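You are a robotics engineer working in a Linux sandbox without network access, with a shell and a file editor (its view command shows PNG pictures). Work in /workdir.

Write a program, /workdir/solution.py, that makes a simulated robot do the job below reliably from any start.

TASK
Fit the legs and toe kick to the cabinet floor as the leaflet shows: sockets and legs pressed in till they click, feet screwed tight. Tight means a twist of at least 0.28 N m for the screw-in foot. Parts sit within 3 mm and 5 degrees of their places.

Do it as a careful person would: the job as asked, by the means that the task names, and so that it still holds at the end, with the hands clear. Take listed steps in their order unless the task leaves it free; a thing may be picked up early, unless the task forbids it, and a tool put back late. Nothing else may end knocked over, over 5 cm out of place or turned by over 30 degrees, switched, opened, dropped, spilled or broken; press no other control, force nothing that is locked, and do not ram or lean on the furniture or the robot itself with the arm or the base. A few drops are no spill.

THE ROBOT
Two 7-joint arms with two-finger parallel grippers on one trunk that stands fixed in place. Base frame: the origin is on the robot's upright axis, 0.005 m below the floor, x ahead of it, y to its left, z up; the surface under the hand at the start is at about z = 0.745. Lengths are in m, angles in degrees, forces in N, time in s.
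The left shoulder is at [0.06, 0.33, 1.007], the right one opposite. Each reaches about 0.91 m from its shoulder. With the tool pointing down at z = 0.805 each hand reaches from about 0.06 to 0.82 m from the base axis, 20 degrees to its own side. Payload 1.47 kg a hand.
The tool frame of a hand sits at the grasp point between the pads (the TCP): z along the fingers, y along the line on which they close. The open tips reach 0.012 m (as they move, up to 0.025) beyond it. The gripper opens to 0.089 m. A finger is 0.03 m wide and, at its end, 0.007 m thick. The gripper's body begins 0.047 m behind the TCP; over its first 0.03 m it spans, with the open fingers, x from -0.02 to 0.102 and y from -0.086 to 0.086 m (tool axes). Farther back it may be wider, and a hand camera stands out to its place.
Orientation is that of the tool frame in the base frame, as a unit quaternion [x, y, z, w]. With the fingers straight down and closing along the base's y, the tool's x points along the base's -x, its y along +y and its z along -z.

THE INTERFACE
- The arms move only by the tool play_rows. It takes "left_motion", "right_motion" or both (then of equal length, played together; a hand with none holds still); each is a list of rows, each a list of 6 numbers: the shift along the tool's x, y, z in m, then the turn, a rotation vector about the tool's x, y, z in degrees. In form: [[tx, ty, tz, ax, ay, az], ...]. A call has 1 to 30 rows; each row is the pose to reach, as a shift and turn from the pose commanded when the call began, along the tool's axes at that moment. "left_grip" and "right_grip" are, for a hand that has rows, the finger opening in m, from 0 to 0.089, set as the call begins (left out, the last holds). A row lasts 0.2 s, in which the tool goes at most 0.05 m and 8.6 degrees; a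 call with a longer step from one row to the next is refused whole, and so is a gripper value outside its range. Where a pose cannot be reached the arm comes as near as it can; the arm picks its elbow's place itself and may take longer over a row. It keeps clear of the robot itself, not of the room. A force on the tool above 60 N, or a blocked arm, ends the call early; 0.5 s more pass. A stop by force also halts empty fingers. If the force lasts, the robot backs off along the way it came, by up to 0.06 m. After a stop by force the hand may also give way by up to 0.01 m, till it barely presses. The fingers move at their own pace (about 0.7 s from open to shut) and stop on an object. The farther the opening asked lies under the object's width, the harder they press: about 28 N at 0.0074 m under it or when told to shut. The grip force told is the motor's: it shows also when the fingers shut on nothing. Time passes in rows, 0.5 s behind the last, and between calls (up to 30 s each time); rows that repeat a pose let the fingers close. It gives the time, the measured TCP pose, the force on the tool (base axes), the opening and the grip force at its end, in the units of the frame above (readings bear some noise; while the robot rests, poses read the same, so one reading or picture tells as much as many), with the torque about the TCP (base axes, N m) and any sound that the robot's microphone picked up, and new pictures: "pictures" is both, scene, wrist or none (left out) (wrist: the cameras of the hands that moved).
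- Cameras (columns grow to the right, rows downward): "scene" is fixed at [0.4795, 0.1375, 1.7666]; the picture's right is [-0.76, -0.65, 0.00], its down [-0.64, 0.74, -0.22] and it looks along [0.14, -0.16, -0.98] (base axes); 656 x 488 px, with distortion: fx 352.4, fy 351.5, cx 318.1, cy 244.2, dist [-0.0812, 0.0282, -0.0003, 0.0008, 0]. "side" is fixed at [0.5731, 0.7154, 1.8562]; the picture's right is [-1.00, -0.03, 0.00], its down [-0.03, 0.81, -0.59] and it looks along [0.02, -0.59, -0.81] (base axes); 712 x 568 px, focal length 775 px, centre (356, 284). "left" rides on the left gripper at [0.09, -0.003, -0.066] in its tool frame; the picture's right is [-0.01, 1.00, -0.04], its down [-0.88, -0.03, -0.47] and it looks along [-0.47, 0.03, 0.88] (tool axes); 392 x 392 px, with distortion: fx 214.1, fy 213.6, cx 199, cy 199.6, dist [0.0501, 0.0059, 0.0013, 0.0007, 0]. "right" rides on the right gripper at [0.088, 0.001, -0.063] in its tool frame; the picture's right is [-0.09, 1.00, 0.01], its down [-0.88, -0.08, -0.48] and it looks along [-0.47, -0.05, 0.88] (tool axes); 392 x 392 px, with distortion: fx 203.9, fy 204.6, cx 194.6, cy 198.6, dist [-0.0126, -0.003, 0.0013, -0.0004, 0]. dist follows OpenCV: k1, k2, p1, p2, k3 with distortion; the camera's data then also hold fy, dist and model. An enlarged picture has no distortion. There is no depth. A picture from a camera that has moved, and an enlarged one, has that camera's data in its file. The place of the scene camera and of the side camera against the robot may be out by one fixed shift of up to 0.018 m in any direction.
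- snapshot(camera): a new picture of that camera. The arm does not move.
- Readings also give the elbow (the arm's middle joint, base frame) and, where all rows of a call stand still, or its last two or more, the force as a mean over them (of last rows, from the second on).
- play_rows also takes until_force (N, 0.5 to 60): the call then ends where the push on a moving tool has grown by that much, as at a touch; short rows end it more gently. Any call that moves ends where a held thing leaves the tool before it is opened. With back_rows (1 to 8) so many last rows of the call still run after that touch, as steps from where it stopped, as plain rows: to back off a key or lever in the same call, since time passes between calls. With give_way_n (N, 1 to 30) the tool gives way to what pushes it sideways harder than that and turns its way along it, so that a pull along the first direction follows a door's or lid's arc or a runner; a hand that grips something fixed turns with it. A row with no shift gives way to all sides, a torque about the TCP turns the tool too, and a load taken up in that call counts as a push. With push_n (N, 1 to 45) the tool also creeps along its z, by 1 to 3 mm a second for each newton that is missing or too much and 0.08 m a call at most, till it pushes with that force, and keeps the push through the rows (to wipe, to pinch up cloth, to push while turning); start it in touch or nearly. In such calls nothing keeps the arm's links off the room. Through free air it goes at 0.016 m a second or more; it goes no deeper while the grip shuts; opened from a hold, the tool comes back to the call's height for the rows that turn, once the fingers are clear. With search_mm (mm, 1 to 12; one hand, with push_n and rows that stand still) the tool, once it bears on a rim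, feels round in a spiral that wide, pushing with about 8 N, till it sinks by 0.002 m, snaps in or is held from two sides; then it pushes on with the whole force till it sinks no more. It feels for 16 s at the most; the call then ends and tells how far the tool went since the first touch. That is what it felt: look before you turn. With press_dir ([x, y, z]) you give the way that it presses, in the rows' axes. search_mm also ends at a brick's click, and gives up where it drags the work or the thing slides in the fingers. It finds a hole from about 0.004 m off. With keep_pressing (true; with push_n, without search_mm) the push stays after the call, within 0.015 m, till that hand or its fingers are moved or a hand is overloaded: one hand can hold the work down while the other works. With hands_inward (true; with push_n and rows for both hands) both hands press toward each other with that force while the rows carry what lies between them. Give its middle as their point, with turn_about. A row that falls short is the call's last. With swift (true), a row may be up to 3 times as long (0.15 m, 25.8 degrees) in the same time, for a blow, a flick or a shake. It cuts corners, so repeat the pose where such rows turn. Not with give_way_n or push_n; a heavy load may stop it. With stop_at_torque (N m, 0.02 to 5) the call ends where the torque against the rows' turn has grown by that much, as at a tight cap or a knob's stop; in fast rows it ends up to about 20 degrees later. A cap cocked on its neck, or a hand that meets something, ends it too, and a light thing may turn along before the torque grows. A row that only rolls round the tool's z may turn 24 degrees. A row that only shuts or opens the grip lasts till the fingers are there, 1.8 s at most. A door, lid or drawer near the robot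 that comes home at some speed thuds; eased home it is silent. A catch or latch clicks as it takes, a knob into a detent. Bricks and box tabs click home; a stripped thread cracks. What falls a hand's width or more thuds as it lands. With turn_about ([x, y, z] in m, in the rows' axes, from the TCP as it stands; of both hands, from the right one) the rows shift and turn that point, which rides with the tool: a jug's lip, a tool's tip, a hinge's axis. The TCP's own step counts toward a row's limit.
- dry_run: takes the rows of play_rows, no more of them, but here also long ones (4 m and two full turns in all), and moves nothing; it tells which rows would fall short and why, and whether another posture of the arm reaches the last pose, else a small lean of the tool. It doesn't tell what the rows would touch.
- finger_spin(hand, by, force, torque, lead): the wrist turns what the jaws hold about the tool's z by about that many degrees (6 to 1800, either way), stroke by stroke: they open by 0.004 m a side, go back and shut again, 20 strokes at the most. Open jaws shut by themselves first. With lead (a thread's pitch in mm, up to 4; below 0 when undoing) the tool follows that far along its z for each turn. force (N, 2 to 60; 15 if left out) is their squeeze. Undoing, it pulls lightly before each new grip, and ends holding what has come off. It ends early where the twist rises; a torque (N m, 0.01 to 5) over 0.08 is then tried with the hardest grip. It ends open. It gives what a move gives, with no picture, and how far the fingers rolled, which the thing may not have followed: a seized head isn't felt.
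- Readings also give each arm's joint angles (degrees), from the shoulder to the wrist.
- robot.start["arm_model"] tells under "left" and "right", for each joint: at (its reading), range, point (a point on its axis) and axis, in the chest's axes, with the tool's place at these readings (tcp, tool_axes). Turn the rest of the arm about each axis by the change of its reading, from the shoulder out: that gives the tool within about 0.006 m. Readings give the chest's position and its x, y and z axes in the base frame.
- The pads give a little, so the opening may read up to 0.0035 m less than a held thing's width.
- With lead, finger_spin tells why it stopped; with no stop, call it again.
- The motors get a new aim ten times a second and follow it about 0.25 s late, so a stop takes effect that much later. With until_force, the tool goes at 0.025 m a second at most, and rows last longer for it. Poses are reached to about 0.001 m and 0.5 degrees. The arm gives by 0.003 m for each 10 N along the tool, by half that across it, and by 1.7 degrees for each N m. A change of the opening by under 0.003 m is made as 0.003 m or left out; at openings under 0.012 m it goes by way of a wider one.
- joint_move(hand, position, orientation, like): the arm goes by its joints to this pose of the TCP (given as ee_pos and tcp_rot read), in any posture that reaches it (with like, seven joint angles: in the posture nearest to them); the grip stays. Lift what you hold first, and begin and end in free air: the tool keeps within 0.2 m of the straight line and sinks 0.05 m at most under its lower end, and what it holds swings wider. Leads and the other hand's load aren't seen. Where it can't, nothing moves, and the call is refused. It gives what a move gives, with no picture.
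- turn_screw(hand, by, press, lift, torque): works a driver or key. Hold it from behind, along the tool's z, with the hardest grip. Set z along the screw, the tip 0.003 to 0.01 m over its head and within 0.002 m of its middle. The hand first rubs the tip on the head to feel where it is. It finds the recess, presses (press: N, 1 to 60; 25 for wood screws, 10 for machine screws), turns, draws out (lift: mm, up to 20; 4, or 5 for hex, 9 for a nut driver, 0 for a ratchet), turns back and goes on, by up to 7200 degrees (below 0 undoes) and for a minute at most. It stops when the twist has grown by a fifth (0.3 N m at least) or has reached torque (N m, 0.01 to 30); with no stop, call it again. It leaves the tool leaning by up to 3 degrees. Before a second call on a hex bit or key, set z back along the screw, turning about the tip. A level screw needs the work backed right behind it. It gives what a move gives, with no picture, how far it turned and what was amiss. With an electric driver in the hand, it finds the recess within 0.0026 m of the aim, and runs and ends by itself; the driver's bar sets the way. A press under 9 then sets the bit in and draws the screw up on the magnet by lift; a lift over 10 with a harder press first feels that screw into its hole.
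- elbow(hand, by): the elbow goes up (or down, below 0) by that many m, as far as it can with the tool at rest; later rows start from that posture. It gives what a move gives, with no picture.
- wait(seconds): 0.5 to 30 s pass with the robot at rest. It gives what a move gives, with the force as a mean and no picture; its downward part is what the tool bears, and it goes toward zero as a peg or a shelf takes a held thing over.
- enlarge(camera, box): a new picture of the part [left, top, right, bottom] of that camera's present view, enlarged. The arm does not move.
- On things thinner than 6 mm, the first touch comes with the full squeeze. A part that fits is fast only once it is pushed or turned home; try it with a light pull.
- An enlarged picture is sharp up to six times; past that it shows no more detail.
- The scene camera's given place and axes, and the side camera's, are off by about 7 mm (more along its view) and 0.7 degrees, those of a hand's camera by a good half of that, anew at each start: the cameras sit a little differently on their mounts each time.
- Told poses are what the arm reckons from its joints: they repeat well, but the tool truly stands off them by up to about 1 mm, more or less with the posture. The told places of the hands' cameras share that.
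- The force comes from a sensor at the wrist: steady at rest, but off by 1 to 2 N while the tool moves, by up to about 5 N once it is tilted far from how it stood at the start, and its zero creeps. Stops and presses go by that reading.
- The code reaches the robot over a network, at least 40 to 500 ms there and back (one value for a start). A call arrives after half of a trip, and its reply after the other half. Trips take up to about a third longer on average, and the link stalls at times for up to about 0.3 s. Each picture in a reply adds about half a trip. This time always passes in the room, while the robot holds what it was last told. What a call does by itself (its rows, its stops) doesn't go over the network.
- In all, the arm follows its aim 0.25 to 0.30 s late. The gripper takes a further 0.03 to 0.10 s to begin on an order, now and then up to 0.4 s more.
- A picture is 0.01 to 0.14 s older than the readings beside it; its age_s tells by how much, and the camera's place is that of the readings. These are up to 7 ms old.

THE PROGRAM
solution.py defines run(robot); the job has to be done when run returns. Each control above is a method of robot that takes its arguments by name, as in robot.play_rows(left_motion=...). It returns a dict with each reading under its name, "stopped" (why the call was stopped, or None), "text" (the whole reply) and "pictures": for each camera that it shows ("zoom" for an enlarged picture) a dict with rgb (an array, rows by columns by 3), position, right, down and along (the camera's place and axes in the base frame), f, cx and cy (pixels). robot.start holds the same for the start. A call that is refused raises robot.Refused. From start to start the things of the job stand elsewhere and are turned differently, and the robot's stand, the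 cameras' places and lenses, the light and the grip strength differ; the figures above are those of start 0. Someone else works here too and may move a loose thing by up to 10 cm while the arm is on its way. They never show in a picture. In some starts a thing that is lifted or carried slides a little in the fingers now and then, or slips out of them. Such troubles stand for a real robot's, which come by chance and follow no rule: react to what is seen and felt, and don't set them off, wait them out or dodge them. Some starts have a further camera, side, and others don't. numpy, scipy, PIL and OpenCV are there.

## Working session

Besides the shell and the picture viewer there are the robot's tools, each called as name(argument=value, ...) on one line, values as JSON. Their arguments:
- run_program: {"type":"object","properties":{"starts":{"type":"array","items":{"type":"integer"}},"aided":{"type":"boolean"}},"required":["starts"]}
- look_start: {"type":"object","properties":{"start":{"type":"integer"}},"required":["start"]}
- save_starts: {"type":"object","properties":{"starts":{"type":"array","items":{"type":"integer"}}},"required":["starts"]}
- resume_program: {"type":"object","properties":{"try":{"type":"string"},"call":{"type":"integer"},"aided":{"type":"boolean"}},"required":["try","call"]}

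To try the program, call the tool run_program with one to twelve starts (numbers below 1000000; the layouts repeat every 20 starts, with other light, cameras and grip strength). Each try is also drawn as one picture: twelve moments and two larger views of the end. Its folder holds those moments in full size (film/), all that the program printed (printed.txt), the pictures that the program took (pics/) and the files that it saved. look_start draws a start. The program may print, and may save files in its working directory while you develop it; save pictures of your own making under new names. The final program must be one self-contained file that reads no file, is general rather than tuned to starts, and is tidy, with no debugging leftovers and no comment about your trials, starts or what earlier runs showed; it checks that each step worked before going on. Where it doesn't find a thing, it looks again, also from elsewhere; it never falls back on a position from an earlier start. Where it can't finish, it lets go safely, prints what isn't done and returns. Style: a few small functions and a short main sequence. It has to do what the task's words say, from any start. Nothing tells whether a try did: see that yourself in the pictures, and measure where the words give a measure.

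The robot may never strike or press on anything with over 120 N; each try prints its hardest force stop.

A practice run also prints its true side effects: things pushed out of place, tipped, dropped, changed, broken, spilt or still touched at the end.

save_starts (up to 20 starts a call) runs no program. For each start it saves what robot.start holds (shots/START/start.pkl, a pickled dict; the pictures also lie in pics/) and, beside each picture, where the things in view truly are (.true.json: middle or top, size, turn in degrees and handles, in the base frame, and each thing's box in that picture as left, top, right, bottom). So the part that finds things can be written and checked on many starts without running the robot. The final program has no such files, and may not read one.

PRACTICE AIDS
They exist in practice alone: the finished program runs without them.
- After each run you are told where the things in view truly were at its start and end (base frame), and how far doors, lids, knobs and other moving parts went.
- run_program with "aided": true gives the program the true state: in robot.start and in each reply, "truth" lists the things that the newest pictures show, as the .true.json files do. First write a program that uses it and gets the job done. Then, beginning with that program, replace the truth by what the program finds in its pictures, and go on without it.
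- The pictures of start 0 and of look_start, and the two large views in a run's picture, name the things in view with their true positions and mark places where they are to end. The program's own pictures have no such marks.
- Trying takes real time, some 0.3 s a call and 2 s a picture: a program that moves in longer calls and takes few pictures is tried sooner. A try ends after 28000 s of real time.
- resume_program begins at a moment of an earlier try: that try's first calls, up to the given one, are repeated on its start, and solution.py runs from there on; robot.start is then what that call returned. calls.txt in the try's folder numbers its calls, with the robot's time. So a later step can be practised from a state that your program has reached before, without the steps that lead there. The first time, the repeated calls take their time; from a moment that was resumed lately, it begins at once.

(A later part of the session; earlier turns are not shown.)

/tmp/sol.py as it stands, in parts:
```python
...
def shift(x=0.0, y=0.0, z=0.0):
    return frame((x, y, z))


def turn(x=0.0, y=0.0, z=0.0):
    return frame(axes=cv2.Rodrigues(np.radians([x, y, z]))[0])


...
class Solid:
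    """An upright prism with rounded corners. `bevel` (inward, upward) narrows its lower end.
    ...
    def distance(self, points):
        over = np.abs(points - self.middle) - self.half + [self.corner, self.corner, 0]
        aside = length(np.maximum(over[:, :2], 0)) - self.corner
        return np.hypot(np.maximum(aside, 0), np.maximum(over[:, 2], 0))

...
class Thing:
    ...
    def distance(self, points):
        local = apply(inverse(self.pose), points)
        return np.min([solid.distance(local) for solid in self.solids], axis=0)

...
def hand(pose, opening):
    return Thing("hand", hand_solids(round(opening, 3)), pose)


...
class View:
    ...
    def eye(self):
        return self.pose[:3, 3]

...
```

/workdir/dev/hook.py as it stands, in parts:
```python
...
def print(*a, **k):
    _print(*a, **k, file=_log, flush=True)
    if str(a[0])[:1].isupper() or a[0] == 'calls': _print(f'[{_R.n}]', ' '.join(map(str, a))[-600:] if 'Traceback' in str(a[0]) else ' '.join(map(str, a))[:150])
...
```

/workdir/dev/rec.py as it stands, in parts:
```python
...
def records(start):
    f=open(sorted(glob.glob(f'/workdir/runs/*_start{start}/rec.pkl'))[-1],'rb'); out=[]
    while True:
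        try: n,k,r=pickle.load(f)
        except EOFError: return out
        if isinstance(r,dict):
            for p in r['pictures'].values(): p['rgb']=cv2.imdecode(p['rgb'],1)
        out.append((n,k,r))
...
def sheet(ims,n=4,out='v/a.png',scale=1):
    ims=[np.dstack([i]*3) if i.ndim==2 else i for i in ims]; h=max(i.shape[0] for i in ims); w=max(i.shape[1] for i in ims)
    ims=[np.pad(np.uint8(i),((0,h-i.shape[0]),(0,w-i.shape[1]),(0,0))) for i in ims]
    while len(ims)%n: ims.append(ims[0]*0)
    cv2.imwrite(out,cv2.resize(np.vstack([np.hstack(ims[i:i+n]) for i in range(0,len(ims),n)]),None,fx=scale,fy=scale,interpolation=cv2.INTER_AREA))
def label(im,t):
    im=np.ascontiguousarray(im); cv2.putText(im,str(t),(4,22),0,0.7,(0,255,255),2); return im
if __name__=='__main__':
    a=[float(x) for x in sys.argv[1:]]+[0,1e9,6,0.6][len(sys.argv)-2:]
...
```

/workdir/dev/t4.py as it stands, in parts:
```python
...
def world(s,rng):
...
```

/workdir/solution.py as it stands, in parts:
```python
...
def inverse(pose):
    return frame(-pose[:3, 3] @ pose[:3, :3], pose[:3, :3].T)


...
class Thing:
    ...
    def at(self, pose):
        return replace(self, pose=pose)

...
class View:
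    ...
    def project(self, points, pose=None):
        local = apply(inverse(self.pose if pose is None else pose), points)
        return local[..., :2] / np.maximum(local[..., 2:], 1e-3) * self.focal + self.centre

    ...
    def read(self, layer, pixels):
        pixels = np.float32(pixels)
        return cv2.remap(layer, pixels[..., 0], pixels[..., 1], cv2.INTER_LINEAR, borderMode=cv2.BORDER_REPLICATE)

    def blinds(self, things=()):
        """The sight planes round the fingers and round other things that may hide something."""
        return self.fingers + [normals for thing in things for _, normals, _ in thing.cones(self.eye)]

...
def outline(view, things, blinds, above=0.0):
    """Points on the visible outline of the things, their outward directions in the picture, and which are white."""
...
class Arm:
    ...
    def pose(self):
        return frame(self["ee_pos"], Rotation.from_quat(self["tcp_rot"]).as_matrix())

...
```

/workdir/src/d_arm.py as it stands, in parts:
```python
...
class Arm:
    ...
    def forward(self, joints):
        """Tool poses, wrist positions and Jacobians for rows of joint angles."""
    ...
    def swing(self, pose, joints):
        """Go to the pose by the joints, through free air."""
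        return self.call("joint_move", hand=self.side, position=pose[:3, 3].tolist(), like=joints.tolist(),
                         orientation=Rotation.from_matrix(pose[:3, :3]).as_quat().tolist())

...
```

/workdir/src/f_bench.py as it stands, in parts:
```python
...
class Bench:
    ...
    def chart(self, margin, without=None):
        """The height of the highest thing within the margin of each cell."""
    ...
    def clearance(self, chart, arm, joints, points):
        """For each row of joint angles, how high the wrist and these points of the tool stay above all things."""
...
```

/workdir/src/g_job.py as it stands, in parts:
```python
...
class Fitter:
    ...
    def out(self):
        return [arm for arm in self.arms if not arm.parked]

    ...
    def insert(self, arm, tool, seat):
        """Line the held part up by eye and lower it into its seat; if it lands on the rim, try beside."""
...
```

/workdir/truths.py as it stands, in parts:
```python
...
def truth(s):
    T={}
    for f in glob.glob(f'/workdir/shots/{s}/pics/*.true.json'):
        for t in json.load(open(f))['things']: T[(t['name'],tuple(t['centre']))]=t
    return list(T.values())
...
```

run_program(starts=[0,21,22,23], aided=true)

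```text
start 0: the program ran to its end; ended at 523 s after 278 calls; force stops 0; side effects: none; picture: runs/017_start0/film.png
truly, at the start (base frame, m): cabinet floor panel middle [0.521, -0.009, 0.754], turned 180.0 degrees; toe kick middle [0.723, -0.021, 0.81], turned -98.0 degrees; leg socket middle [0.565, 0.294, 0.775], turned 86.0 degrees; leg socket middle [0.557, 0.187, 0.775], turned 86.0 degrees; leg socket middle [0.473, 0.3, 0.775], turned 86.0 degrees; leg socket middle [0.465, 0.194, 0.775], turned 86.0 degrees; cabinet leg middle [0.581, -0.273, 0.789], turned -148.0 degrees; cabinet leg middle [0.572, -0.364, 0.789], turned 157.0 degrees; cabinet leg middle [0.7, -0.273, 0.785], turned -85.0 degrees; cabinet leg middle [0.787, -0.348, 0.762], turned -152.0 degrees; screw-in foot middle [0.421, -0.256, 0.77], turned -57.0 degrees; screw-in foot middle [0.411, -0.347, 0.77], turned 114.0 degrees; screw-in foot middle [0.51, -0.265, 0.77], turned 157.0 degrees; screw-in foot middle [0.509, -0.443, 0.764], turned 48.0 degrees; leg parts board middle [0.515, -0.312, 0.756], turned -96.0 degrees; leg socket parts board middle [0.515, 0.244, 0.756], turned -94.0 degrees
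truly, at the end (base frame, m): cabinet floor panel middle [0.518, -0.006, 0.754], turned -180.0 degrees; toe kick middle [0.519, -0.06, 0.806], turned -180.0 degrees; leg socket middle [0.608, 0.076, 0.771], turned 1.0 degrees; leg socket middle [0.428, 0.076, 0.771], turned -180.0 degrees; leg socket middle [0.608, -0.047, 0.771], turned 0.0 degrees; leg socket middle [0.428, -0.047, 0.771], turned 0.0 degrees; cabinet leg middle [0.608, -0.047, 0.807], turned -122.0 degrees; cabinet leg middle [0.608, 0.076, 0.807], turned -166.0 degrees; cabinet leg middle [0.428, 0.076, 0.807], turned -48.0 degrees; cabinet leg middle [0.428, -0.047, 0.807], turned -4.0 degrees; screw-in foot middle [0.421, -0.256, 0.77], turned -57.0 degrees; screw-in foot middle [0.411, -0.347, 0.77], turned 114.0 degrees; screw-in foot middle [0.51, -0.265, 0.77], turned 157.0 degrees; screw-in foot middle [0.428, -0.047, 0.861], turned 107.0 degrees; leg parts board middle [0.515, -0.312, 0.756], turned -96.0 degrees
[273] Looking again: the foot has shifted in the hand
[278] Not done: [('foot', 0), ('foot', 1), ('foot', 2), ('foot', 3)]
[278] calls 278 sim 522.7 real 484 cpu 48

start 21: the program ran to its end; ended at 348 s after 187 calls; force stops 1, the hardest at 92 N; side effects: none; picture: runs/017_start21/film.png
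truly, at the start (base frame, m): cabinet floor panel middle [0.361, 0.011, 0.755], turned -178.0 degrees; toe kick middle [0.563, 0.045, 0.812], turned -82.0 degrees; leg socket middle [0.422, 0.376, 0.777], turned 94.0 degrees; leg socket middle [0.461, 0.224, 0.777], turned -131.0 degrees; leg socket middle [0.33, 0.369, 0.777], turned 94.0 degrees; leg socket middle [0.265, 0.258, 0.77], turned 29.0 degrees; cabinet leg middle [0.46, -0.203, 0.79], turned -62.0 degrees; cabinet leg middle [0.366, -0.419, 0.764], turned 51.0 degrees; cabinet leg middle [0.519, -0.362, 0.764], turned -12.0 degrees; cabinet leg middle [0.583, -0.184, 0.764], turned 76.0 degrees; screw-in foot middle [0.298, -0.205, 0.772], turned -82.0 degrees; screw-in foot middle [0.299, -0.297, 0.772], turned 118.0 degrees; screw-in foot middle [0.388, -0.204, 0.772], turned -45.0 degrees; screw-in foot middle [0.39, -0.296, 0.772], turned 93.0 degrees; leg parts board middle [0.399, -0.25, 0.757], turned -89.0 degrees; leg socket parts board middle [0.381, 0.319, 0.757], turned -86.0 degrees
truly, at the end (base frame, m): cabinet floor panel middle [0.359, 0.011, 0.755], turned -179.0 degrees; toe kick middle [0.574, -0.031, 0.812], turned -82.0 degrees; leg socket middle [0.27, -0.033, 0.773], turned 2.0 degrees; leg socket middle [0.45, -0.028, 0.773], turned -179.0 degrees; leg socket middle [0.447, 0.095, 0.773], turned 1.0 degrees; leg socket middle [0.267, 0.09, 0.773], turned 1.0 degrees; cabinet leg middle [0.46, -0.203, 0.79], turned -62.0 degrees; cabinet leg middle [0.27, -0.033, 0.809], turned 77.0 degrees; cabinet leg middle [0.519, -0.362, 0.764], turned -12.0 degrees; cabinet leg middle [0.632, -0.234, 0.764], turned 173.0 degrees; screw-in foot middle [0.298, -0.205, 0.772], turned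 -82.0 degrees; screw-in foot middle [0.299, -0.297, 0.772], turned 118.0 degrees; screw-in foot middle [0.388, -0.204, 0.772], turned -45.0 degrees; screw-in foot middle [0.39, -0.296, 0.772], turned 93.0 degrees; leg socket parts board middle [0.38, 0.319, 0.757], turned -86.0 degrees; yellow cloth middle [0.568, 0.613, 0.769], its own corners [[0.468, 0.554, 0.747], [0.567, 0.588, 0.747], [0.691, 0.699, 0.747], [0.552, 0.552, 0.747]], 25% lying open
[183] Looking again: the arm was stopped on its way: stopped (left hand): the force on the tool passed its limit at 92 N (the readings are from after the st
[187] Not done: [('leg', 0), ('leg', 2), ('leg', 3), ('toe kick', 0), ('foot', 0), ('foot', 1), ('foot', 2), ('foot', 3)]
[187] calls 187 sim 347.9 real 330 cpu 32

start 22: the program ran to its end; ended at 368 s after 177 calls; force stops 0; side effects: legs leg3 was dropped, not set down; picture: runs/017_start22/film.png
truly, at the start (base frame, m): cabinet floor panel middle [0.389, -0.017, 0.758], turned -103.0 degrees; toe kick middle [0.584, -0.042, 0.809], turned -92.0 degrees; leg socket middle [0.426, 0.318, 0.777], turned 94.0 degrees; leg socket middle [0.433, 0.22, 0.777], turned 94.0 degrees; leg socket middle [0.342, 0.312, 0.777], turned 94.0 degrees; leg socket middle [0.349, 0.214, 0.777], turned 94.0 degrees; cabinet leg middle [0.478, -0.486, 0.765], turned 153.0 degrees; cabinet leg middle [0.384, -0.477, 0.765], turned 104.0 degrees; cabinet leg middle [0.631, -0.304, 0.765], turned -36.0 degrees; cabinet leg middle [0.589, -0.408, 0.765], turned 87.0 degrees; screw-in foot middle [0.324, -0.279, 0.773], turned 126.0 degrees; screw-in foot middle [0.325, -0.364, 0.773], turned 139.0 degrees; screw-in foot middle [0.404, -0.214, 0.767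], turned -118.0 degrees; screw-in foot middle [0.407, -0.363, 0.773], turned 2.0 degrees; leg parts board middle [0.416, -0.321, 0.76], turned -90.0 degrees; toe kick parts board middle [0.599, -0.042, 0.766], turned -92.0 degrees
truly, at the end (base frame, m): cabinet floor panel middle [0.385, -0.017, 0.758], turned -103.0 degrees; toe kick middle [0.584, -0.042, 0.809], turned -92.0 degrees; leg socket middle [0.293, -0.081, 0.774], turned 77.0 degrees; leg socket middle [0.439, 0.056, 0.774], turned 78.0 degrees; leg socket middle [0.403, -0.105, 0.774], turned 77.0 degrees; leg socket middle [0.329, 0.08, 0.774], turned 77.0 degrees; cabinet leg middle [0.478, -0.486, 0.765], turned 153.0 degrees; cabinet leg middle [0.384, -0.477, 0.765], turned 104.0 degrees; cabinet leg middle [0.663, -0.309, 0.765], turned 58.0 degrees; cabinet leg middle [0.589, -0.408, 0.765], turned 87.0 degrees; screw-in foot middle [0.324, -0.279, 0.773], turned 126.0 degrees; screw-in foot middle [0.325, -0.364, 0.773], turned 139.0 degrees; screw-in foot middle [0.404, -0.214, 0.767], turned -118.0 degrees; screw-in foot middle [0.407, -0.363, 0.773], turned 2.0 degrees; leg parts board middle [0.416, -0.321, 0.76], turned -90.0 degrees; yellow cloth middle [0.591, 0.54, 0.772], its own corners [[0.491, 0.482, 0.75], [0.59, 0.515, 0.75], [0.715, 0.626, 0.75], [0.574, 0.479, 0.75]], 25% lying open
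[173] Looking again: the arm was stopped on its way: stopped in row 3 (right hand): the held thing left the tool; the commanded pose is now the measured one
[177] Not done: [('leg', 0), ('leg', 1), ('leg', 2), ('leg', 3), ('toe kick', 0), ('foot', 0), ('foot', 1), ('foot', 2), ('foot', 3)]
[177] calls 177 sim 367.8 real 324 cpu 35

start 23: the program ran to its end; ended at 118 s after 59 calls; force stops 0; side effects: none; picture: runs/017_start23/film.png
truly, at the start (base frame, m): cabinet floor panel middle [0.441, 0.01, 0.739], turned -92.0 degrees; toe kick middle [0.653, -0.017, 0.795], turned 81.0 degrees; leg socket middle [0.508, 0.345, 0.76], turned 104.0 degrees; leg socket middle [0.534, 0.244, 0.76], turned 104.0 degrees; leg socket middle [0.421, 0.323, 0.76], turned 104.0 degrees; leg socket middle [0.371, 0.212, 0.748], turned 90.0 degrees; cabinet leg middle [0.535, -0.252, 0.773], turned 130.0 degrees; cabinet leg middle [0.46, -0.445, 0.747], turned 168.0 degrees; cabinet leg middle [0.691, -0.394, 0.747], turned 84.0 degrees; cabinet leg middle [0.599, -0.34, 0.773], turned 164.0 degrees; screw-in foot middle [0.376, -0.258, 0.755], turned -47.0 degrees; screw-in foot middle [0.38, -0.349, 0.755], turned -61.0 degrees; screw-in foot middle [0.464, -0.255, 0.755], turned -61.0 degrees; screw-in foot middle [0.532, -0.413, 0.749], turned -11.0 degrees; leg parts board middle [0.476, -0.299, 0.741], turned -88.0 degrees; toe kick parts board middle [0.658, -0.011, 0.748], turned -99.0 degrees
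truly, at the end (base frame, m): cabinet floor panel middle [0.441, 0.01, 0.739], turned -92.0 degrees; toe kick middle [0.653, -0.017, 0.795], turned 81.0 degrees; leg socket middle [0.508, 0.345, 0.76], turned 104.0 degrees; leg socket middle [0.534, 0.244, 0.76], turned 104.0 degrees; leg socket middle [0.421, 0.323, 0.76], turned 104.0 degrees; leg socket middle [0.371, 0.212, 0.748], turned 90.0 degrees; cabinet leg middle [0.535, -0.252, 0.773], turned 130.0 degrees; cabinet leg middle [0.46, -0.445, 0.747], turned 168.0 degrees; cabinet leg middle [0.691, -0.394, 0.747], turned 84.0 degrees; cabinet leg middle [0.599, -0.34, 0.773], turned 164.0 degrees; screw-in foot middle [0.376, -0.258, 0.755], turned -47.0 degrees; screw-in foot middle [0.38, -0.349, 0.755], turned -61.0 degrees; screw-in foot middle [0.464, -0.255, 0.755], turned -61.0 degrees; screw-in foot middle [0.532, -0.413, 0.749], turned -11.0 degrees; leg parts board middle [0.476, -0.299, 0.741], turned -88.0 degrees
[55] Looking again: the fingers met something above the socket
[59] Not done: [('socket', 0), ('socket', 1), ('socket', 2), ('socket', 3), ('leg', 0), ('leg', 1), ('leg', 2), ('leg', 3), ('toe kick', 0), ('foot', 0), (
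[59] calls 59 sim 117.7 real 119 cpu 27
```

```bash
cd /workdir && cat runs/017_start0/log.txt
```

```text
   46 track_panel 0.93 1.1 -0.2 0.0 0.0 0.0 0.0
   49 find_open_end 0.83 -0.7 1.7 0.0 -0.0 0.0 0.0
   bore [ 0.35  0.19  0.01 -0.01  0.01 -0.   -0.05 -0.01  0.34  0.47]
[49] survey s=1.0238 [ 0.5211 -0.0092  0.7542] f0(411,-348,6) f0(421,-255,6) f0(509,-443,-0) f0(510,-265,5) l0(572,-364,4) l0(581,-272,3) l0(700,-273,-1) l90(787,-345,0) s0(465,195,12) s0(473,300,12) s0(557,187,12) s0(565,293,12) t0(750,-24,22)
[49 t=102] right socket [0.465  0.1946] -> 1 tilts 0 0
   52 pick 0.93 0.1 -0.2 -0.0 0.0 0.0 -0.3
   58 track_load 0.72 -1.0 -0.0 0.5 -0.0 1.7 -0.9
   58 track_panel 0.82 0.3 1.3 0.0 0.0 0.0 0.2
   gap socket 1 [-0.4 -0.1  1.1] [-1.3 -1.2  2.8]
   heard 65 snap
[67 t=135] left socket [0.5572 0.1874] -> 3 tilts 0 0
   71 pick 0.84 0.3 0.1 -0.1 0.0 0.0 -0.4
   77 track_load 0.83 -0.9 -0.1 -0.4 -0.0 -0.2 -0.3
   77 track_panel 0.86 -0.8 -2.2 0.0 0.0 0.0 -0.3
   gap socket 3 [-0.3 -0.1  0.8] [-1.7  1.4  3.4]
   heard 84 snap
[86 t=173] left socket [0.5649 0.2934] -> 2 tilts 0 0
   89 pick 0.93 -0.1 0.3 -0.0 0.0 0.0 0.4
   95 track_load 0.89 -0.7 0.0 -0.1 0.0 -0.2 0.1
   95 track_panel 0.85 -1.8 2.0 0.0 0.0 0.0 -0.1
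   gap socket 2 [-0.3 -0.2  1. ] [-2.1  0.5  3.9]
   heard 102 snap
[104 t=205] left socket [0.473  0.3001] -> 0 tilts 0 0
   107 pick 0.85 0.3 0.1 -0.1 0.0 0.0 -0.1
   114 track_load 0.91 -0.8 -0.0 0.1 0.0 -0.1 -0.3
   114 track_panel 0.85 0.0 0.8 0.0 0.0 0.0 0.0
   gap socket 0 [ 0.7 -0.5  1.3] [-0.2 -0.1  2.7]
   heard 121 snap
[123 t=239] right leg [ 0.7869 -0.3454] -> None tilts 15 15
   127 pick 0.86 0.6 -2.1 -0.1 0.0 0.0 0.1
[137 t=277] right leg [0.5189 0.0132] -> 1 tilts 52 38
   142 pick 0.86 2.6 -4.3 -0.1 0.0 0.0 -0.1
   150 track_load 0.59 0.3 -0.1 0.2 0.0 0.1 -1.5
   150 track_panel 0.73 -0.5 2.8 0.0 0.0 0.0 0.4
   gap leg 1 [-0.   0.2  0.9] [-1.6 -0.2  2. ]
   159 track_panel 0.84 -0.0 -0.7 0.0 0.0 0.0 0.1
   heard 162 snap
[163 t=322] right leg [ 0.6999 -0.2726] -> 3 tilts 0 0
   166 pick 0.75 1.5 0.1 0.1 0.0 0.0 -1.4
   172 track_load 0.60 -1.4 0.1 -0.1 0.1 -0.3 -0.3
   172 track_panel 0.85 -0.3 -0.5 0.0 0.0 0.0 -0.1
   gap leg 3 [-0.2  0.1  0.6] [-0.8 -0.6 -0.6]
   181 track_panel 0.82 0.2 0.2 0.0 0.0 0.0 0.1
   heard 184 snap
[185 t=361] right leg [ 0.5811 -0.2721] -> 0 tilts 0 0
   188 pick 0.83 1.9 0.0 -0.0 0.0 0.0 1.7
   194 track_load 0.61 -1.7 1.0 -0.0 0.0 -0.4 0.2
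   194 track_panel 0.85 -0.2 -0.1 0.0 0.0 0.0 0.0
   gap leg 0 [ 0.2 -0.4  0.5] [-0.8 -1.3  1. ]
   203 track_panel 0.81 -0.0 0.2 0.0 0.0 0.0 -0.0
   heard 206 snap
[207 t=399] right leg [ 0.5717 -0.3639] -> 2 tilts 0 0
   210 pick 0.69 0.7 -0.3 -0.1 0.0 0.0 -3.2
   218 track_load 0.69 -0.5 0.0 0.0 -0.1 -1.4 0.1
   218 track_panel 0.83 0.1 -0.0 0.0 0.0 0.0 0.0
   gap leg 2 [-0.5  0.4 17.1] [-1.  -1.3 -0.8]
   223 track_load 0.72 -0.5 0.2 -0.2 -0.1 -0.2 0.1
   223 track_panel 0.81 -0.1 -0.1 0.0 0.0 0.0 0.0
   gap leg 2 [-0.7  0.1 16.9] [-1.2 -1.4 -1. ]
   228 track_load 0.70 -0.0 -0.2 -0.1 -0.1 -0.3 -0.1
   228 track_panel 0.82 -0.0 -0.0 0.0 0.0 0.0 0.0
   gap leg 2 [ 0.   0.  19.3] [-0.9 -1.6 -1.4]
   233 track_load 0.76 0.1 0.0 0.1 0.0 -0.2 -0.1
   233 track_panel 0.82 0.0 0.1 0.0 0.0 0.0 0.0
   gap leg 2 [ 0.1 -0.3  1. ] [-0.6 -1.1  0.7]
   242 track_panel 0.81 0.1 -0.0 0.0 0.0 0.0 -0.1
   heard 245 snap
[246 t=460] right toe kick [ 0.7501 -0.0245] -> 0 tilts 30 30
   249 pick 0.82 -0.1 0.1 -0.0 0.0 0.0 -0.1
   257 track_load 0.64 0.2 -0.0 -0.0 0.0 0.4 0.0
   257 track_panel 0.86 -0.2 0.3 0.0 0.0 0.0 0.1
   gap toe kick 0 [ 0.2 -0.1  0.5] [-0.6 -1.  -3.3]
[261 t=488] right foot [ 0.509  -0.4426] -> 1 tilts 0 0
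   266 pick 0.73 0.6 0.1 -0.1 0.0 0.0 0.4
   273 track_load 0.17 -1.1 -0.3 -0.3 0.0 -1.0 -0.0
Looking again: the foot has shifted in the hand
Not done: [('foot', 0), ('foot', 1), ('foot', 2), ('foot', 3)]
calls 278 sim 522.7 real 484 cpu 48
```

View /workdir/runs/017_start0/film.png

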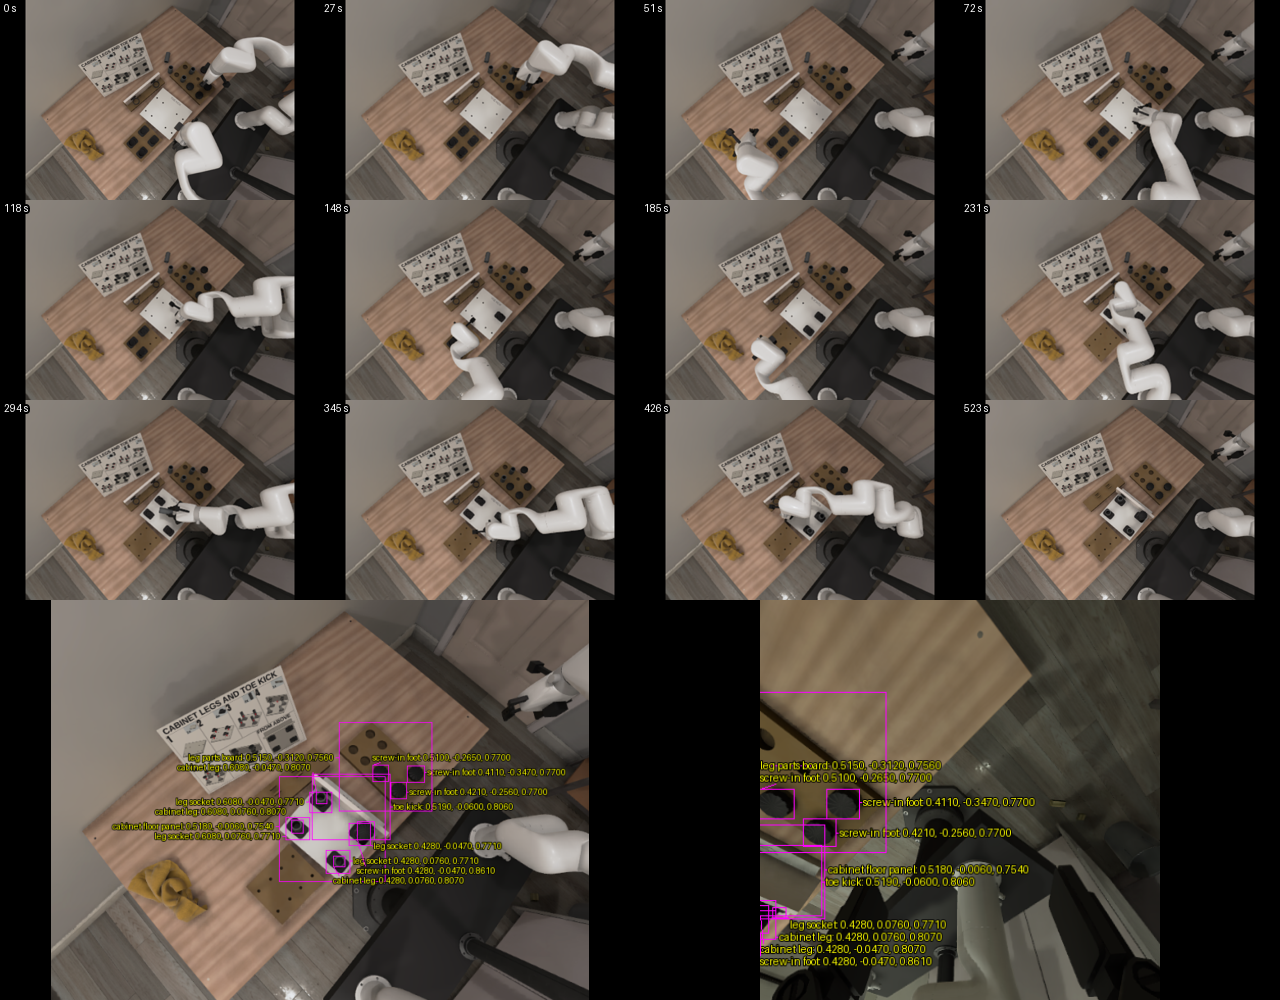

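```bash
cd /workdir && cat > dev/replay.py <<'E'
"""replay.py START n1 n2 ...: re-run the solution saved with the run on its recording; draw the fits at these call numbers"""
import sys,os,glob; sys.path[:0]=['/workdir/dev','/workdir']
from rec import *
class Done(BaseException): pass
class Replay:
    replay=True
    class Refused(Exception): pass
    def __init__(s,start,upto=1e9): s.R=records(start); s.start=s.R[0][2]; s.n=0; s.t=0; s.fits=[]; s.upto=upto; s.truth=None
    def __getattr__(s,name):
        def f(**k):
            s.n+=1
            if s.n>=len(s.R) or s.n>s.upto: raise Done
            n,_,r=s.R[s.n]
            if n!=name: print('diverged at',s.n,n,name); raise Done
            if isinstance(r,str): raise s.Refused(r)
            s.t=r.get('time_s',s.t); return r
        return f
def replay(start,upto=1e9,src=None):
    d=os.path.dirname(sorted(glob.glob(f'/workdir/runs/*_start{start}/rec.pkl'))[-1]); R=Replay(start,upto)
    src=src or sorted(f for f in glob.glob('/workdir/builds/*.py') if os.path.basename(f)[:3]<=os.path.basename(d)[:3])[-1]
    os.makedirs('/tmp/rp',exist_ok=True); os.chdir('/tmp/rp'); import types; M=types.ModuleType('sol'); sys.modules['sol']=M; G=M.__dict__
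    exec(compile(open(src).read(),src,'exec'),G); F=G['Fitter']; init=F.__init__
    def keep(s,*a): init(s,*a); R.fitter=s
    F.__init__=keep
    try: G['run'](R)
    except Done: pass
    os.chdir('/workdir'); return R,M
def drawn(M,v,groups,others=(),k=2):
    im=cv2.resize(np.clip(255*(v.rgb[...,::-1]/255)**0.55,0,255).astype(np.uint8),None,fx=k,fy=k)
    for g,c in groups:
        p,o,w=M.outline(v,g,v.blinds(others))[:3]
        for u in v.project(p): cv2.circle(im,tuple(np.int32((u+.5)*k*8-4)),5,c,-1,cv2.LINE_AA,3)
    return im
if __name__=='__main__':
    ns=[int(x) for x in sys.argv[2:]]; R,M=replay(int(sys.argv[1]),max(ns)); ims=[]
    for n in ns:
        fs=[f for f in R.fits if f[0]==n]
        gs=[([t.at(f[4].pose@M.inverse(f[3][0].pose)@t.pose) for t in f[3]],c) for f,c in zip(fs,[(0,255,0),(255,200,0),(0,0,255),(255,0,255)]*5)]
        ims.append(label(drawn(M,fs[0][2][0],gs,k=2 if len(ns)<3 else 1.25),n))
    sheet(ims,min(len(ims),3))
E
mkdir -p builds; cp solution.py builds/017.py
cat > build.sh <<'E'
#!/bin/sh
cd /workdir; if [ "$1" = final ]; then cat src/*.py > solution.py; else cat src/*.py dev/hook.py > solution.py; fi
n=$(ls runs | tail -1 | cut -c1-3 | sed 's/^0*//'); cat src/*.py dev/hook.py > builds/$(printf %03d $((n+1))).py
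python3 -c "import ast;ast.parse(open('solution.py').read())"
E
tail -22 runs/017_start21/log.txt | cut -c1-250; echo; tail -8 runs/017_start22/log.txt| cut -c1-250; echo; cat runs/017_start23/log.txt; rm -f v/a.png; python3 dev/replay.py 0 218 273
```

```text
   122 track_load 0.76 -0.3 0.2 -0.1 -0.0 0.0 0.5
   122 track_panel 0.87 0.1 -0.1 0.0 0.0 0.0 0.0
   gap socket 2 [-0.2  0.3  0.3] [-0.7 -0.5  1.5]
   130 track_panel 0.80 0.1 0.2 0.0 0.0 0.0 0.1
   heard 134 snap
[136 t=245] left socket [0.4224 0.3753] -> 1 tilts 0 0
   140 pick 0.92 -0.3 -0.2 -0.1 0.0 0.0 0.4
   147 track_load 0.87 -0.6 -0.3 0.2 0.0 0.0 -0.1
   147 track_panel 0.73 -0.8 -0.0 0.0 0.0 0.0 0.1
   gap socket 1 [-0.4 -0.1  0.5] [-2.6 -1.4  0.2]
   heard 154 snap
[156 t=282] right leg [ 0.3657 -0.418 ] -> 1 tilts 54 38
   160 pick 0.82 -0.3 0.7 0.0 0.0 -0.0 -0.2
   167 track_load 0.64 0.2 0.2 0.2 -0.0 -0.0 0.7
   167 track_panel 0.84 -0.8 -0.2 0.0 0.0 0.0 -0.6
   gap leg 1 [-0.2  0.3  1. ] [-0.8 -0.5  1.1]
   176 track_panel 0.85 0.2 0.4 0.0 0.0 0.0 0.1
   heard 179 snap
[180 t=331] left leg [ 0.5161 -0.3631] -> 3 tilts 52 38
Looking again: the arm was stopped on its way: stopped (left hand): the force on the tool passed its limit at 92 N (the readings are from after the stop); the commanded pose is now the measured one
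Not done: [('leg', 0), ('leg', 2), ('leg', 3), ('toe kick', 0), ('foot', 0), ('foot', 1), ('foot', 2), ('foot', 3)]
calls 187 sim 347.9 real 330 cpu 32

   gap socket 3 [0.2 0.3 0.6] [0.5 3.1 2.3]
   heard 162 snap
[164 t=329] right leg [ 0.6285 -0.3025] -> None tilts 0 0
   168 pick 0.83 2.1 -1.5 -0.1 0.0 -0.0 -0.1
   heard 173 thud
Looking again: the arm was stopped on its way: stopped in row 3 (right hand): the held thing left the tool; the commanded pose is now the measured one
Not done: [('leg', 0), ('leg', 1), ('leg', 2), ('leg', 3), ('toe kick', 0), ('foot', 0), ('foot', 1), ('foot', 2), ('foot', 3)]
calls 177 sim 367.8 real 324 cpu 35

   46 track_panel 0.87 1.4 0.6 0.0 0.0 0.0 -0.0
   49 find_open_end 0.75 0.2 0.4 0.0 0.0 -0.0 0.2
   bore [ 0.69 -0.09 -0.02 -0.03 -0.01  0.02  0.04  0.03  0.06  0.3 ]
[49] survey s=1.0038 [0.4404 0.0096 0.7384] f0(376,-259,5) f0(379,-349,6) f0(464,-255,5) f0(531,-413,0) l0(534,-252,3) l0(598,-339,3) l90(460,-445,1) s0(371,211,-3) s0(421,322,13) s0(508,344,12) s0(534,243,12) t0(626,-13,22)
[49 t=100] right socket [0.3707 0.2113] -> 2 tilts 0 0
   53 pick 0.81 -0.8 -0.4 0.4 0.0 0.0 0.5
Looking again: the fingers met something above the socket
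Not done: [('socket', 0), ('socket', 1), ('socket', 2), ('socket', 3), ('leg', 0), ('leg', 1), ('leg', 2), ('leg', 3), ('toe kick', 0), ('foot', 0), ('foot', 1), ('foot', 2), ('foot', 3)]
calls 59 sim 117.7 real 119 cpu 27
[273] Looking again: the foot has shifted in the hand
```

View /workdir/v/a.png

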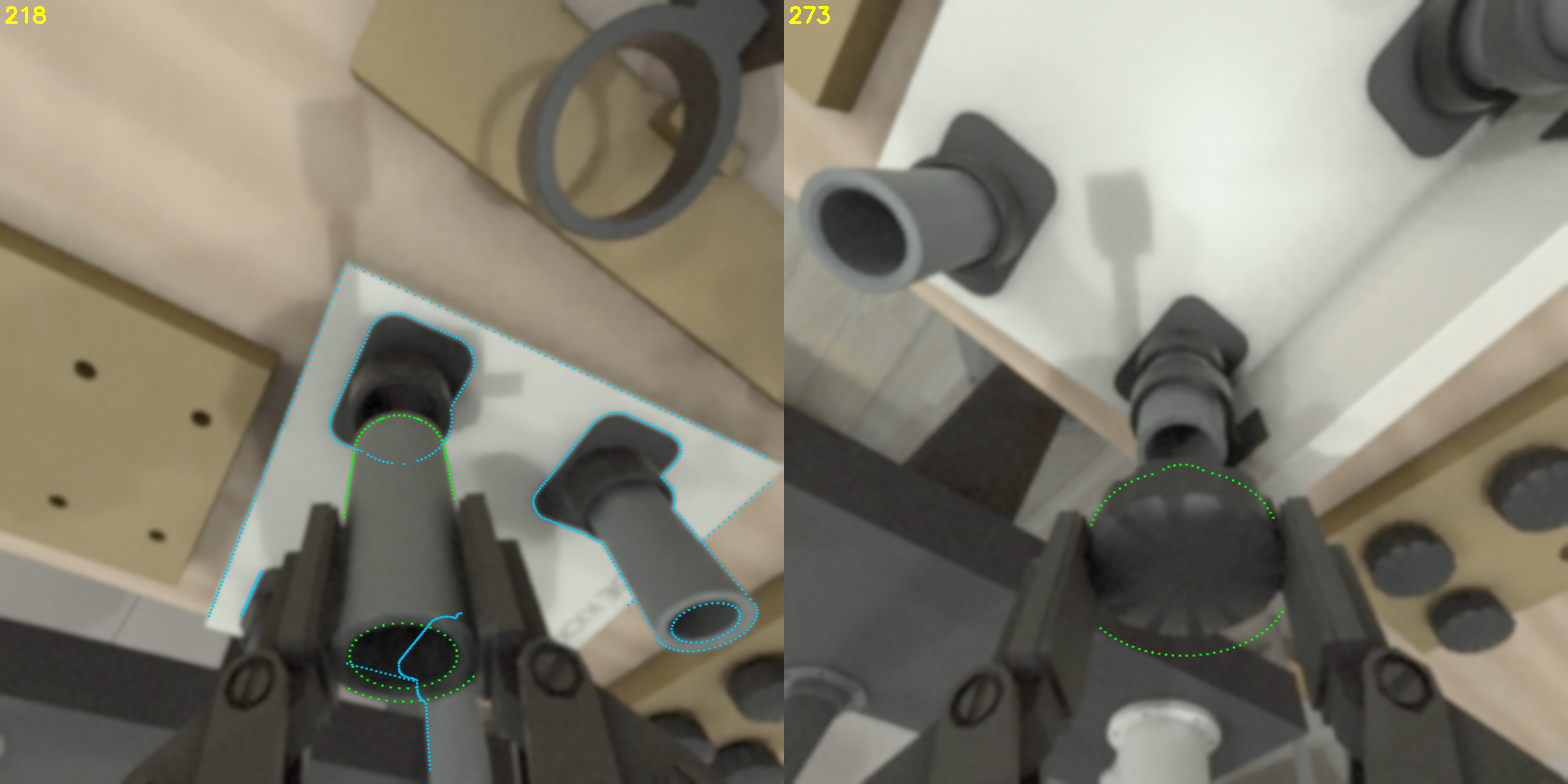

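```bash
cd /workdir && cat > dev/calls.py <<'E'
import sys; sys.path[:0]=['/workdir/dev']
from rec import *
from scipy.spatial.transform import Rotation
np.set_printoptions(precision=1,suppress=True,linewidth=200)
R=records(int(sys.argv[1]))
for i in range(int(sys.argv[2]),min(int(sys.argv[3])+1,len(R))):
    n,k,r=R[i]
    if not isinstance(r,dict): print(i,n,r); continue
    h=k.get('hand') or k.get('camera') or ('left' if 'left_motion' in k else 'right')
    if n in('snapshot','enlarge'): print(i,n,h); continue
    m=k.get(h+'_motion'); z=Rotation.from_quat(r[h+'_tcp_rot']).as_matrix()[:,2]
    print(i,n[:5],h[0],f't={r["time_s"]:.0f}',len(m) if m else '',{a.split('_')[-1]:round(b,3) for a,b in k.items() if isinstance(b,(int,float))} or '',np.array(r[h+'_ee_pos'])*1e3,'tilt%.0f'%np.degrees(np.arccos(-z[2])),'F',np.array(r[h+'_ft_force']),'w%.1f'%(r[h+'_grip_width']*1e3),r.get('heard') or '',(r['stopped'] or '')[25:70], *([np.round(r[h+'_joint angles']).astype(int)] if len(sys.argv)>4 else []))
E
python3 dev/calls.py 22 166 174; python3 dev/calls.py 23 52 56;  python3 dev/calls.py 21 180 184 j; rm -f v/a.png; python3 - <<'E'
import sys; sys.path[:0]=['dev']
from replay import *
ims=[]
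for s,n in((22,168),(23,53)):
    R,M=replay(s,n); f=R.fits[-1]; ims.append(drawn(M,f[2][0],[([f[4]],(0,255,0))],k=1.5))
sheet(ims,2)
E
```

```text
166 joint l t=344   [ 299.6  560.3 1057.2] tilt0 F [ 0.2 -0.2 -0.2] w55.1  
167 joint r t=348   [ 643.6 -313.1  839.6] tilt0 F [0.1 0.  0.4] w45.1  
168 snapshot right
169 play_ r t=350 2  [ 645.2 -315.7  820. ] tilt0 F [-0.1  0.  -0.2] w45.1  
170 play_ r t=354 12 {'force': 6} [ 645.7 -314.8  780.3] tilt0 F [0.1 0.1 0.2] w45.1  
171 play_ r t=355 1 {'grip': 0.0} [ 645.8 -314.8  780.6] tilt0 F [0.  0.2 0. ] w31.8  
172 play_ r t=357 5  [ 646.5 -314.7  840.5] tilt0 F [ 0.   0.1 -0.6] w31.8  
173 play_ r t=359 3  [ 645.9 -314.8  909.2] tilt0 F [ 0.4  0.1 -0.2] w0.0 thud and): the held thing left the tool; the comma
174 play_ r t=360 1 {'grip': 0.013} [ 646.  -314.8  909. ] tilt0 F [0.1 0.2 0.4] w12.9  
52 play_ r t=107 2  [370.1 211.5 827.2] tilt0 F [ 0.  -0.1 -0.1] w58.1  
53 snapshot right
54 play_ r t=108 2  [370.1 210.6 808.4] tilt0 F [-0.2 -0.1 -0.4] w58.1  
55 play_ r t=111 11 {'force': 6} [371.5 210.9 773.1] tilt0 F [-1.  -0.4  1.5] w58.1  hand): the force on the tool changed by as mu
56 play_ r t=112 1 {'grip': 0.071} [371.4 210.8 773.3] tilt0 F [-0.2  0.  -0.2] w71.0  
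180 play_ r t=331 3  [269.  -33.3 912.9] tilt0 F [-0.4  0.   0.3] w0.0   [ 53 -17   1 144   1  53  -7]
181 play_ l t=335 1 {'grip': 0.048} [ 300.2  559.3 1057.1] tilt0 F [-0.1  0.   0.2] w48.1   [-43 -29  -1 129   0  80   2]
182 joint r t=338   [ 300.  -560.5 1057.6] tilt0 F [-0.4  0.3  0.1] w0.0   [-43 -28  -1 129   0  80   1]
183 joint l t=341   [594.8  39.3 875.2] tilt20 F [-0.1 -1.3  4.6] w49.6  force on the tool passed its limit at 92 N (t [ 36  33  -2  87 -21  63  72]
184 play_ l t=342 1 {'grip': 0.063} [594.9  42.2 874.2] tilt20 F [-0.9 -0.4  2.5] w63.6   [ 36  33  -2  88 -22  63  72]
```

View /workdir/v/a.png

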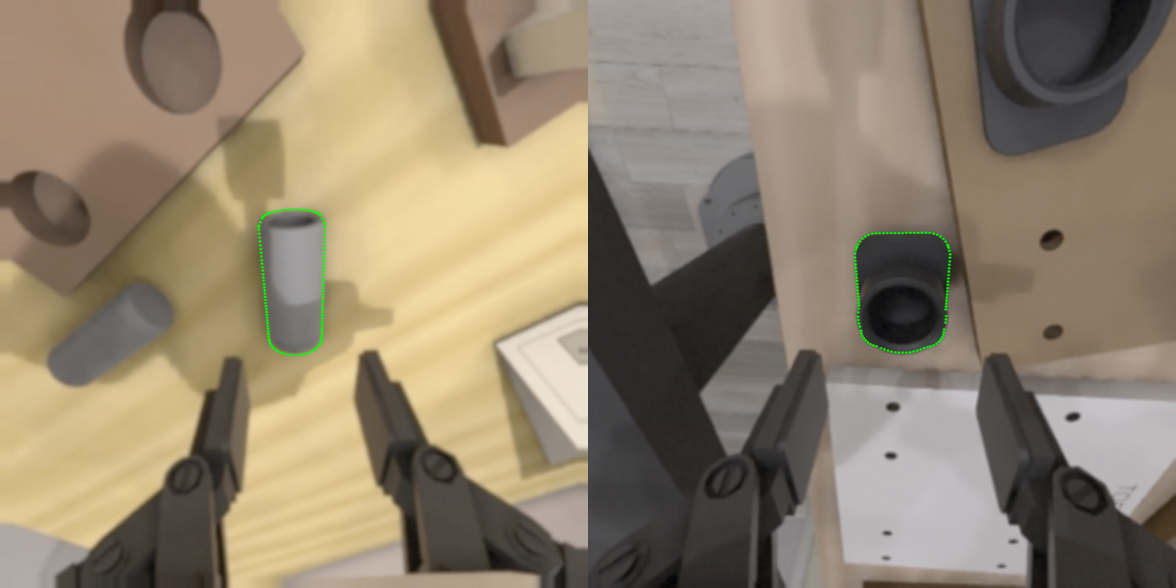

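```bash
cd /workdir && python3 - <<'E'
import sys; sys.path[:0]=['dev']
from replay import *
np.set_printoptions(precision=3,suppress=True,linewidth=200)
R,M=replay(21,182); F=R.fitter; arm=F.arms[1]; n,k,r=R.R[183]; print({a:np.round(b,3) if a!='hand' else b for a,b in k.items()}); print(r['text'][:400])
path=np.linspace(arm['joint angles'],k['like'],11); T=arm.forward(path)[0]
c=F.bench.clearance(F.bench.chart(0.015),arm,path,M.hand(np.eye(4),0.048).points)
for p,t,x in zip(path,T,c): print(p.round(),t[:3,3],round(x,3))
# durations of joint moves
last={}
for i,(n,k,r) in enumerate(R.R):
    if n=='joint_move' and i<130:
        h=k['hand']; d=np.abs(np.array(r[h+'_joint angles'])-last[h+'_joint angles']); print((round(d[:6].max()),round(d[6]),round(r['time_s']-last['time_s'],1)),end=' ')
    if isinstance(r,dict): last.update(r)
E
```

```text
{'hand': 'left', 'position': array([ 0.485, -0.355,  0.837]), 'like': array([ 65.202,  62.19 ,  -0.   ,  57.73 , -65.03 ,  41.925,  94.44 ]), 'orientation': array([ 0.891, -0.117,  0.435,  0.057])}
time_s: 340.9
left_ee_pos: [0.5948, 0.0393, 0.8752]
left_tcp_rot: [0.958, 0.229, 0.117, -0.128]
left_ft_force: [-0.1, -1.3, 4.6]
left_moment: [-0.3, 0.05, 0.0]
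left_grip_width: 0.0496
left_grip_force: 1.1
left_joint angles: [36.4, 33.4, -1.5, 87.3, -21.4, 63.2, 72.5]
left_elbow: [0.2261, 0.2091, 1.223]
right_ee_pos: [0.2997, -0.5604, 1.0579]
right_tcp_rot: [0.924, -0.382, -0.002, -0.001]
right_ft_
[-43. -29.  -1. 129.  -0.  80.   2.] [0.3002 0.5591 1.0566] 0.287
[-32. -20.  -1. 122.  -7.  76.  11.] [0.3713 0.56   1.0599] 0.287
[-21. -10.  -1. 115. -13.  72.  20.] [0.4524 0.5388 1.0587] 0.282
[-10.  -1.  -0. 108. -20.  68.  30.] [0.5362 0.4908 1.0522] 0.273
[  0.   8.  -0. 100. -26.  65.  39.] [0.6133 0.4141 1.04  ] 0.259
[ 11.  17.  -0.  93. -33.  61.  48.] [0.6739 0.3102 1.0217] 0.222
[ 22.  26.  -0.  86. -39.  57.  57.] [0.7087 0.1839 0.997 ] 0.174
[ 33.  35.  -0.  79. -46.  53.  67.] [0.7102 0.0431 0.9659] 0.152
[ 44.  44.  -0.  72. -52.  49.  76.] [ 0.6734 -0.1015  0.9286] 0.088
[ 54.  53.  -0.  65. -59.  46.  85.] [ 0.5973 -0.2382  0.8854] 0.082
[ 65.  62.  -0.  58. -65.  42.  94.] [ 0.4846 -0.3546  0.8369] 0.03
(100, 142, 3.8) (60, 142, 3.8) (14, 0, 1.8) (26, 1, 2.0) (36, 78, 3.3) (30, 172, 5.0) (28, 9, 2.0) (35, 22, 2.1) (60, 22, 2.7) (110, 203, 5.6) (50, 6, 2.4) (88, 115, 3.7) (70, 2, 2.4) (26, 0, 2.2) (35, 72, 2.9) (28, 181, 5.0) (26, 13, 2.2) (34, 25, 2.2) (57, 28, 2.6) (106, 202, 5.5) (50, 3, 2.4) (84, 114, 24.8) (28, 76, 2.5) (42, 26, 2.5) (31, 43, 2.5) (62, 12, 2.4) (61, 30, 2.4) (38, 17, 2.6) (36, 7, 1.8) (70, 93, 2.8) (55, 95, 2.9) (20, 17, 1.6) 
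```

```bash
cd /workdir
cat > /tmp/g.py <<'E'
import sys; sys.path.insert(0,'dev')
from t4 import *
names={}
for s in sorted(range(60),key=lambda s:(s%20,s)):
    T=truth(s); B,arms=world(s,np.random.default_rng(0)); out=[]
    boards=[Thing('b',[Solid(np.array(t['size'][:2])/2,(-.1,.1))],shift(*t['centre'])@turn(z=t['yaw'])) for t in T if 'board' in t['name']]
    for t in T: names.setdefault(t['name'],[]).append(t)
    for t in T:
        if t['name'] in('leg socket','cabinet leg','screw-in foot') and t['foot_top_z'][0]<B.table+0.002:
            d=min(b.distance(np.array([t['centre']]))[0] for b in boards); out.append(f"{t['name'].split()[-1][0]}{t['tilt']:.0f}:{d*1e3/B.scale:.0f}")
    if s<20: print(s,len(boards),*out)
for n,ts in names.items(): print(n,len(ts),ts[0]['size'],np.min([t['centre'] for t in ts],0),np.max([t['centre'] for t in ts],0))
print([ (t['centre'],t['yaw']) for s in (1,21,41) for t in truth(s) if t['name']=='cabinet leg'])
E
python3 /tmp/g.py
```

```text
0 2 l0:26 l90:118 f0:43
1 2 s25:258 l90:79 l90:26 l90:30
2 2 l90:91 l90:82 l90:79 l90:36 f54:27
3 2 s0:35 l90:60 l90:63 f0:30
4 2 l90:31 l90:49 l90:72 f0:77
5 2 l90:80 l90:71 l0:37
6 2 l90:48 l90:45 l90:87 l90:91
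7 2 l90:73 f0:47
8 2 l90:74 l90:75 f0:51
9 2 s33:17 l90:70 l90:72 f54:30 f0:51
10 2 s0:360 l90:59 l90:42 f0:75
11 2 s0:44 l90:97 l90:90 f0:68
12 2 s0:310 l90:55 l90:44 l90:131 f0:49
13 2 s0:47 l90:30 l90:52 f0:69
14 2 s0:61 s25:33 l90:53 l90:54 l90:75 f0:61
15 2 l90:29 l90:111 l90:70
16 2 l90:54 f0:83
17 2 s32:19 l90:50 l90:57 f0:50
18 2 l90:109 f0:81
19 2 s25:288 l90:38 l90:63 l90:44 l90:60
cabinet floor panel 60 [0.273, 0.256, 0.018] [ 0.361 -0.064  0.739] [0.534 0.148 0.758]
toe kick 60 [0.31, 0.072, 0.086] [ 0.563 -0.109  0.791] [0.736 0.116 0.815]
leg socket 240 [0.074, 0.051, 0.037] [0.25  0.156 0.748] [0.626 0.48  0.779]
cabinet leg 240 [0.035, 0.035, 0.08] [ 0.366 -0.525  0.746] [ 0.802 -0.032  0.793]
screw-in foot 240 [0.055, 0.055, 0.039] [ 0.298 -0.522  0.748] [ 0.608 -0.106  0.774]
leg parts board 58 [0.174, 0.307, 0.023] [ 0.399 -0.369  0.74 ] [ 0.577 -0.162  0.76 ]
leg socket parts board 42 [0.205, 0.174, 0.023] [0.381 0.216 0.74 ] [0.584 0.421 0.76 ]
toe kick parts board 20 [0.328, 0.092, 0.037] [ 0.578 -0.11   0.747] [0.739 0.086 0.766]
[([0.46, -0.203, 0.79], -62.0), ([0.366, -0.419, 0.764], 51.0), ([0.519, -0.362, 0.764], -12.0), ([0.583, -0.184, 0.764], 76.0), ([0.46, -0.203, 0.79], -62.0), ([0.366, -0.419, 0.764], 51.0), ([0.519, -0.362, 0.764], -12.0), ([0.583, -0.184, 0.764], 76.0), ([0.46, -0.203, 0.79], -62.0), ([0.366, -0.419, 0.764], 51.0), ([0.519, -0.362, 0.764], -12.0), ([0.583, -0.184, 0.764], 76.0)]
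```

```bash
cd /workdir && rm -f v/a.png && python3 - <<'E'
import sys; sys.path[:0]=['dev']
from rec import *
ims=[label(cv2.imread(glob.glob(f'shots/{s}/pics/*scene.png')[0])[60:440,150:560],s) for s in range(20,40)]
sheet(ims,5,scale=0.6)
E
```

```text
(no output)
```

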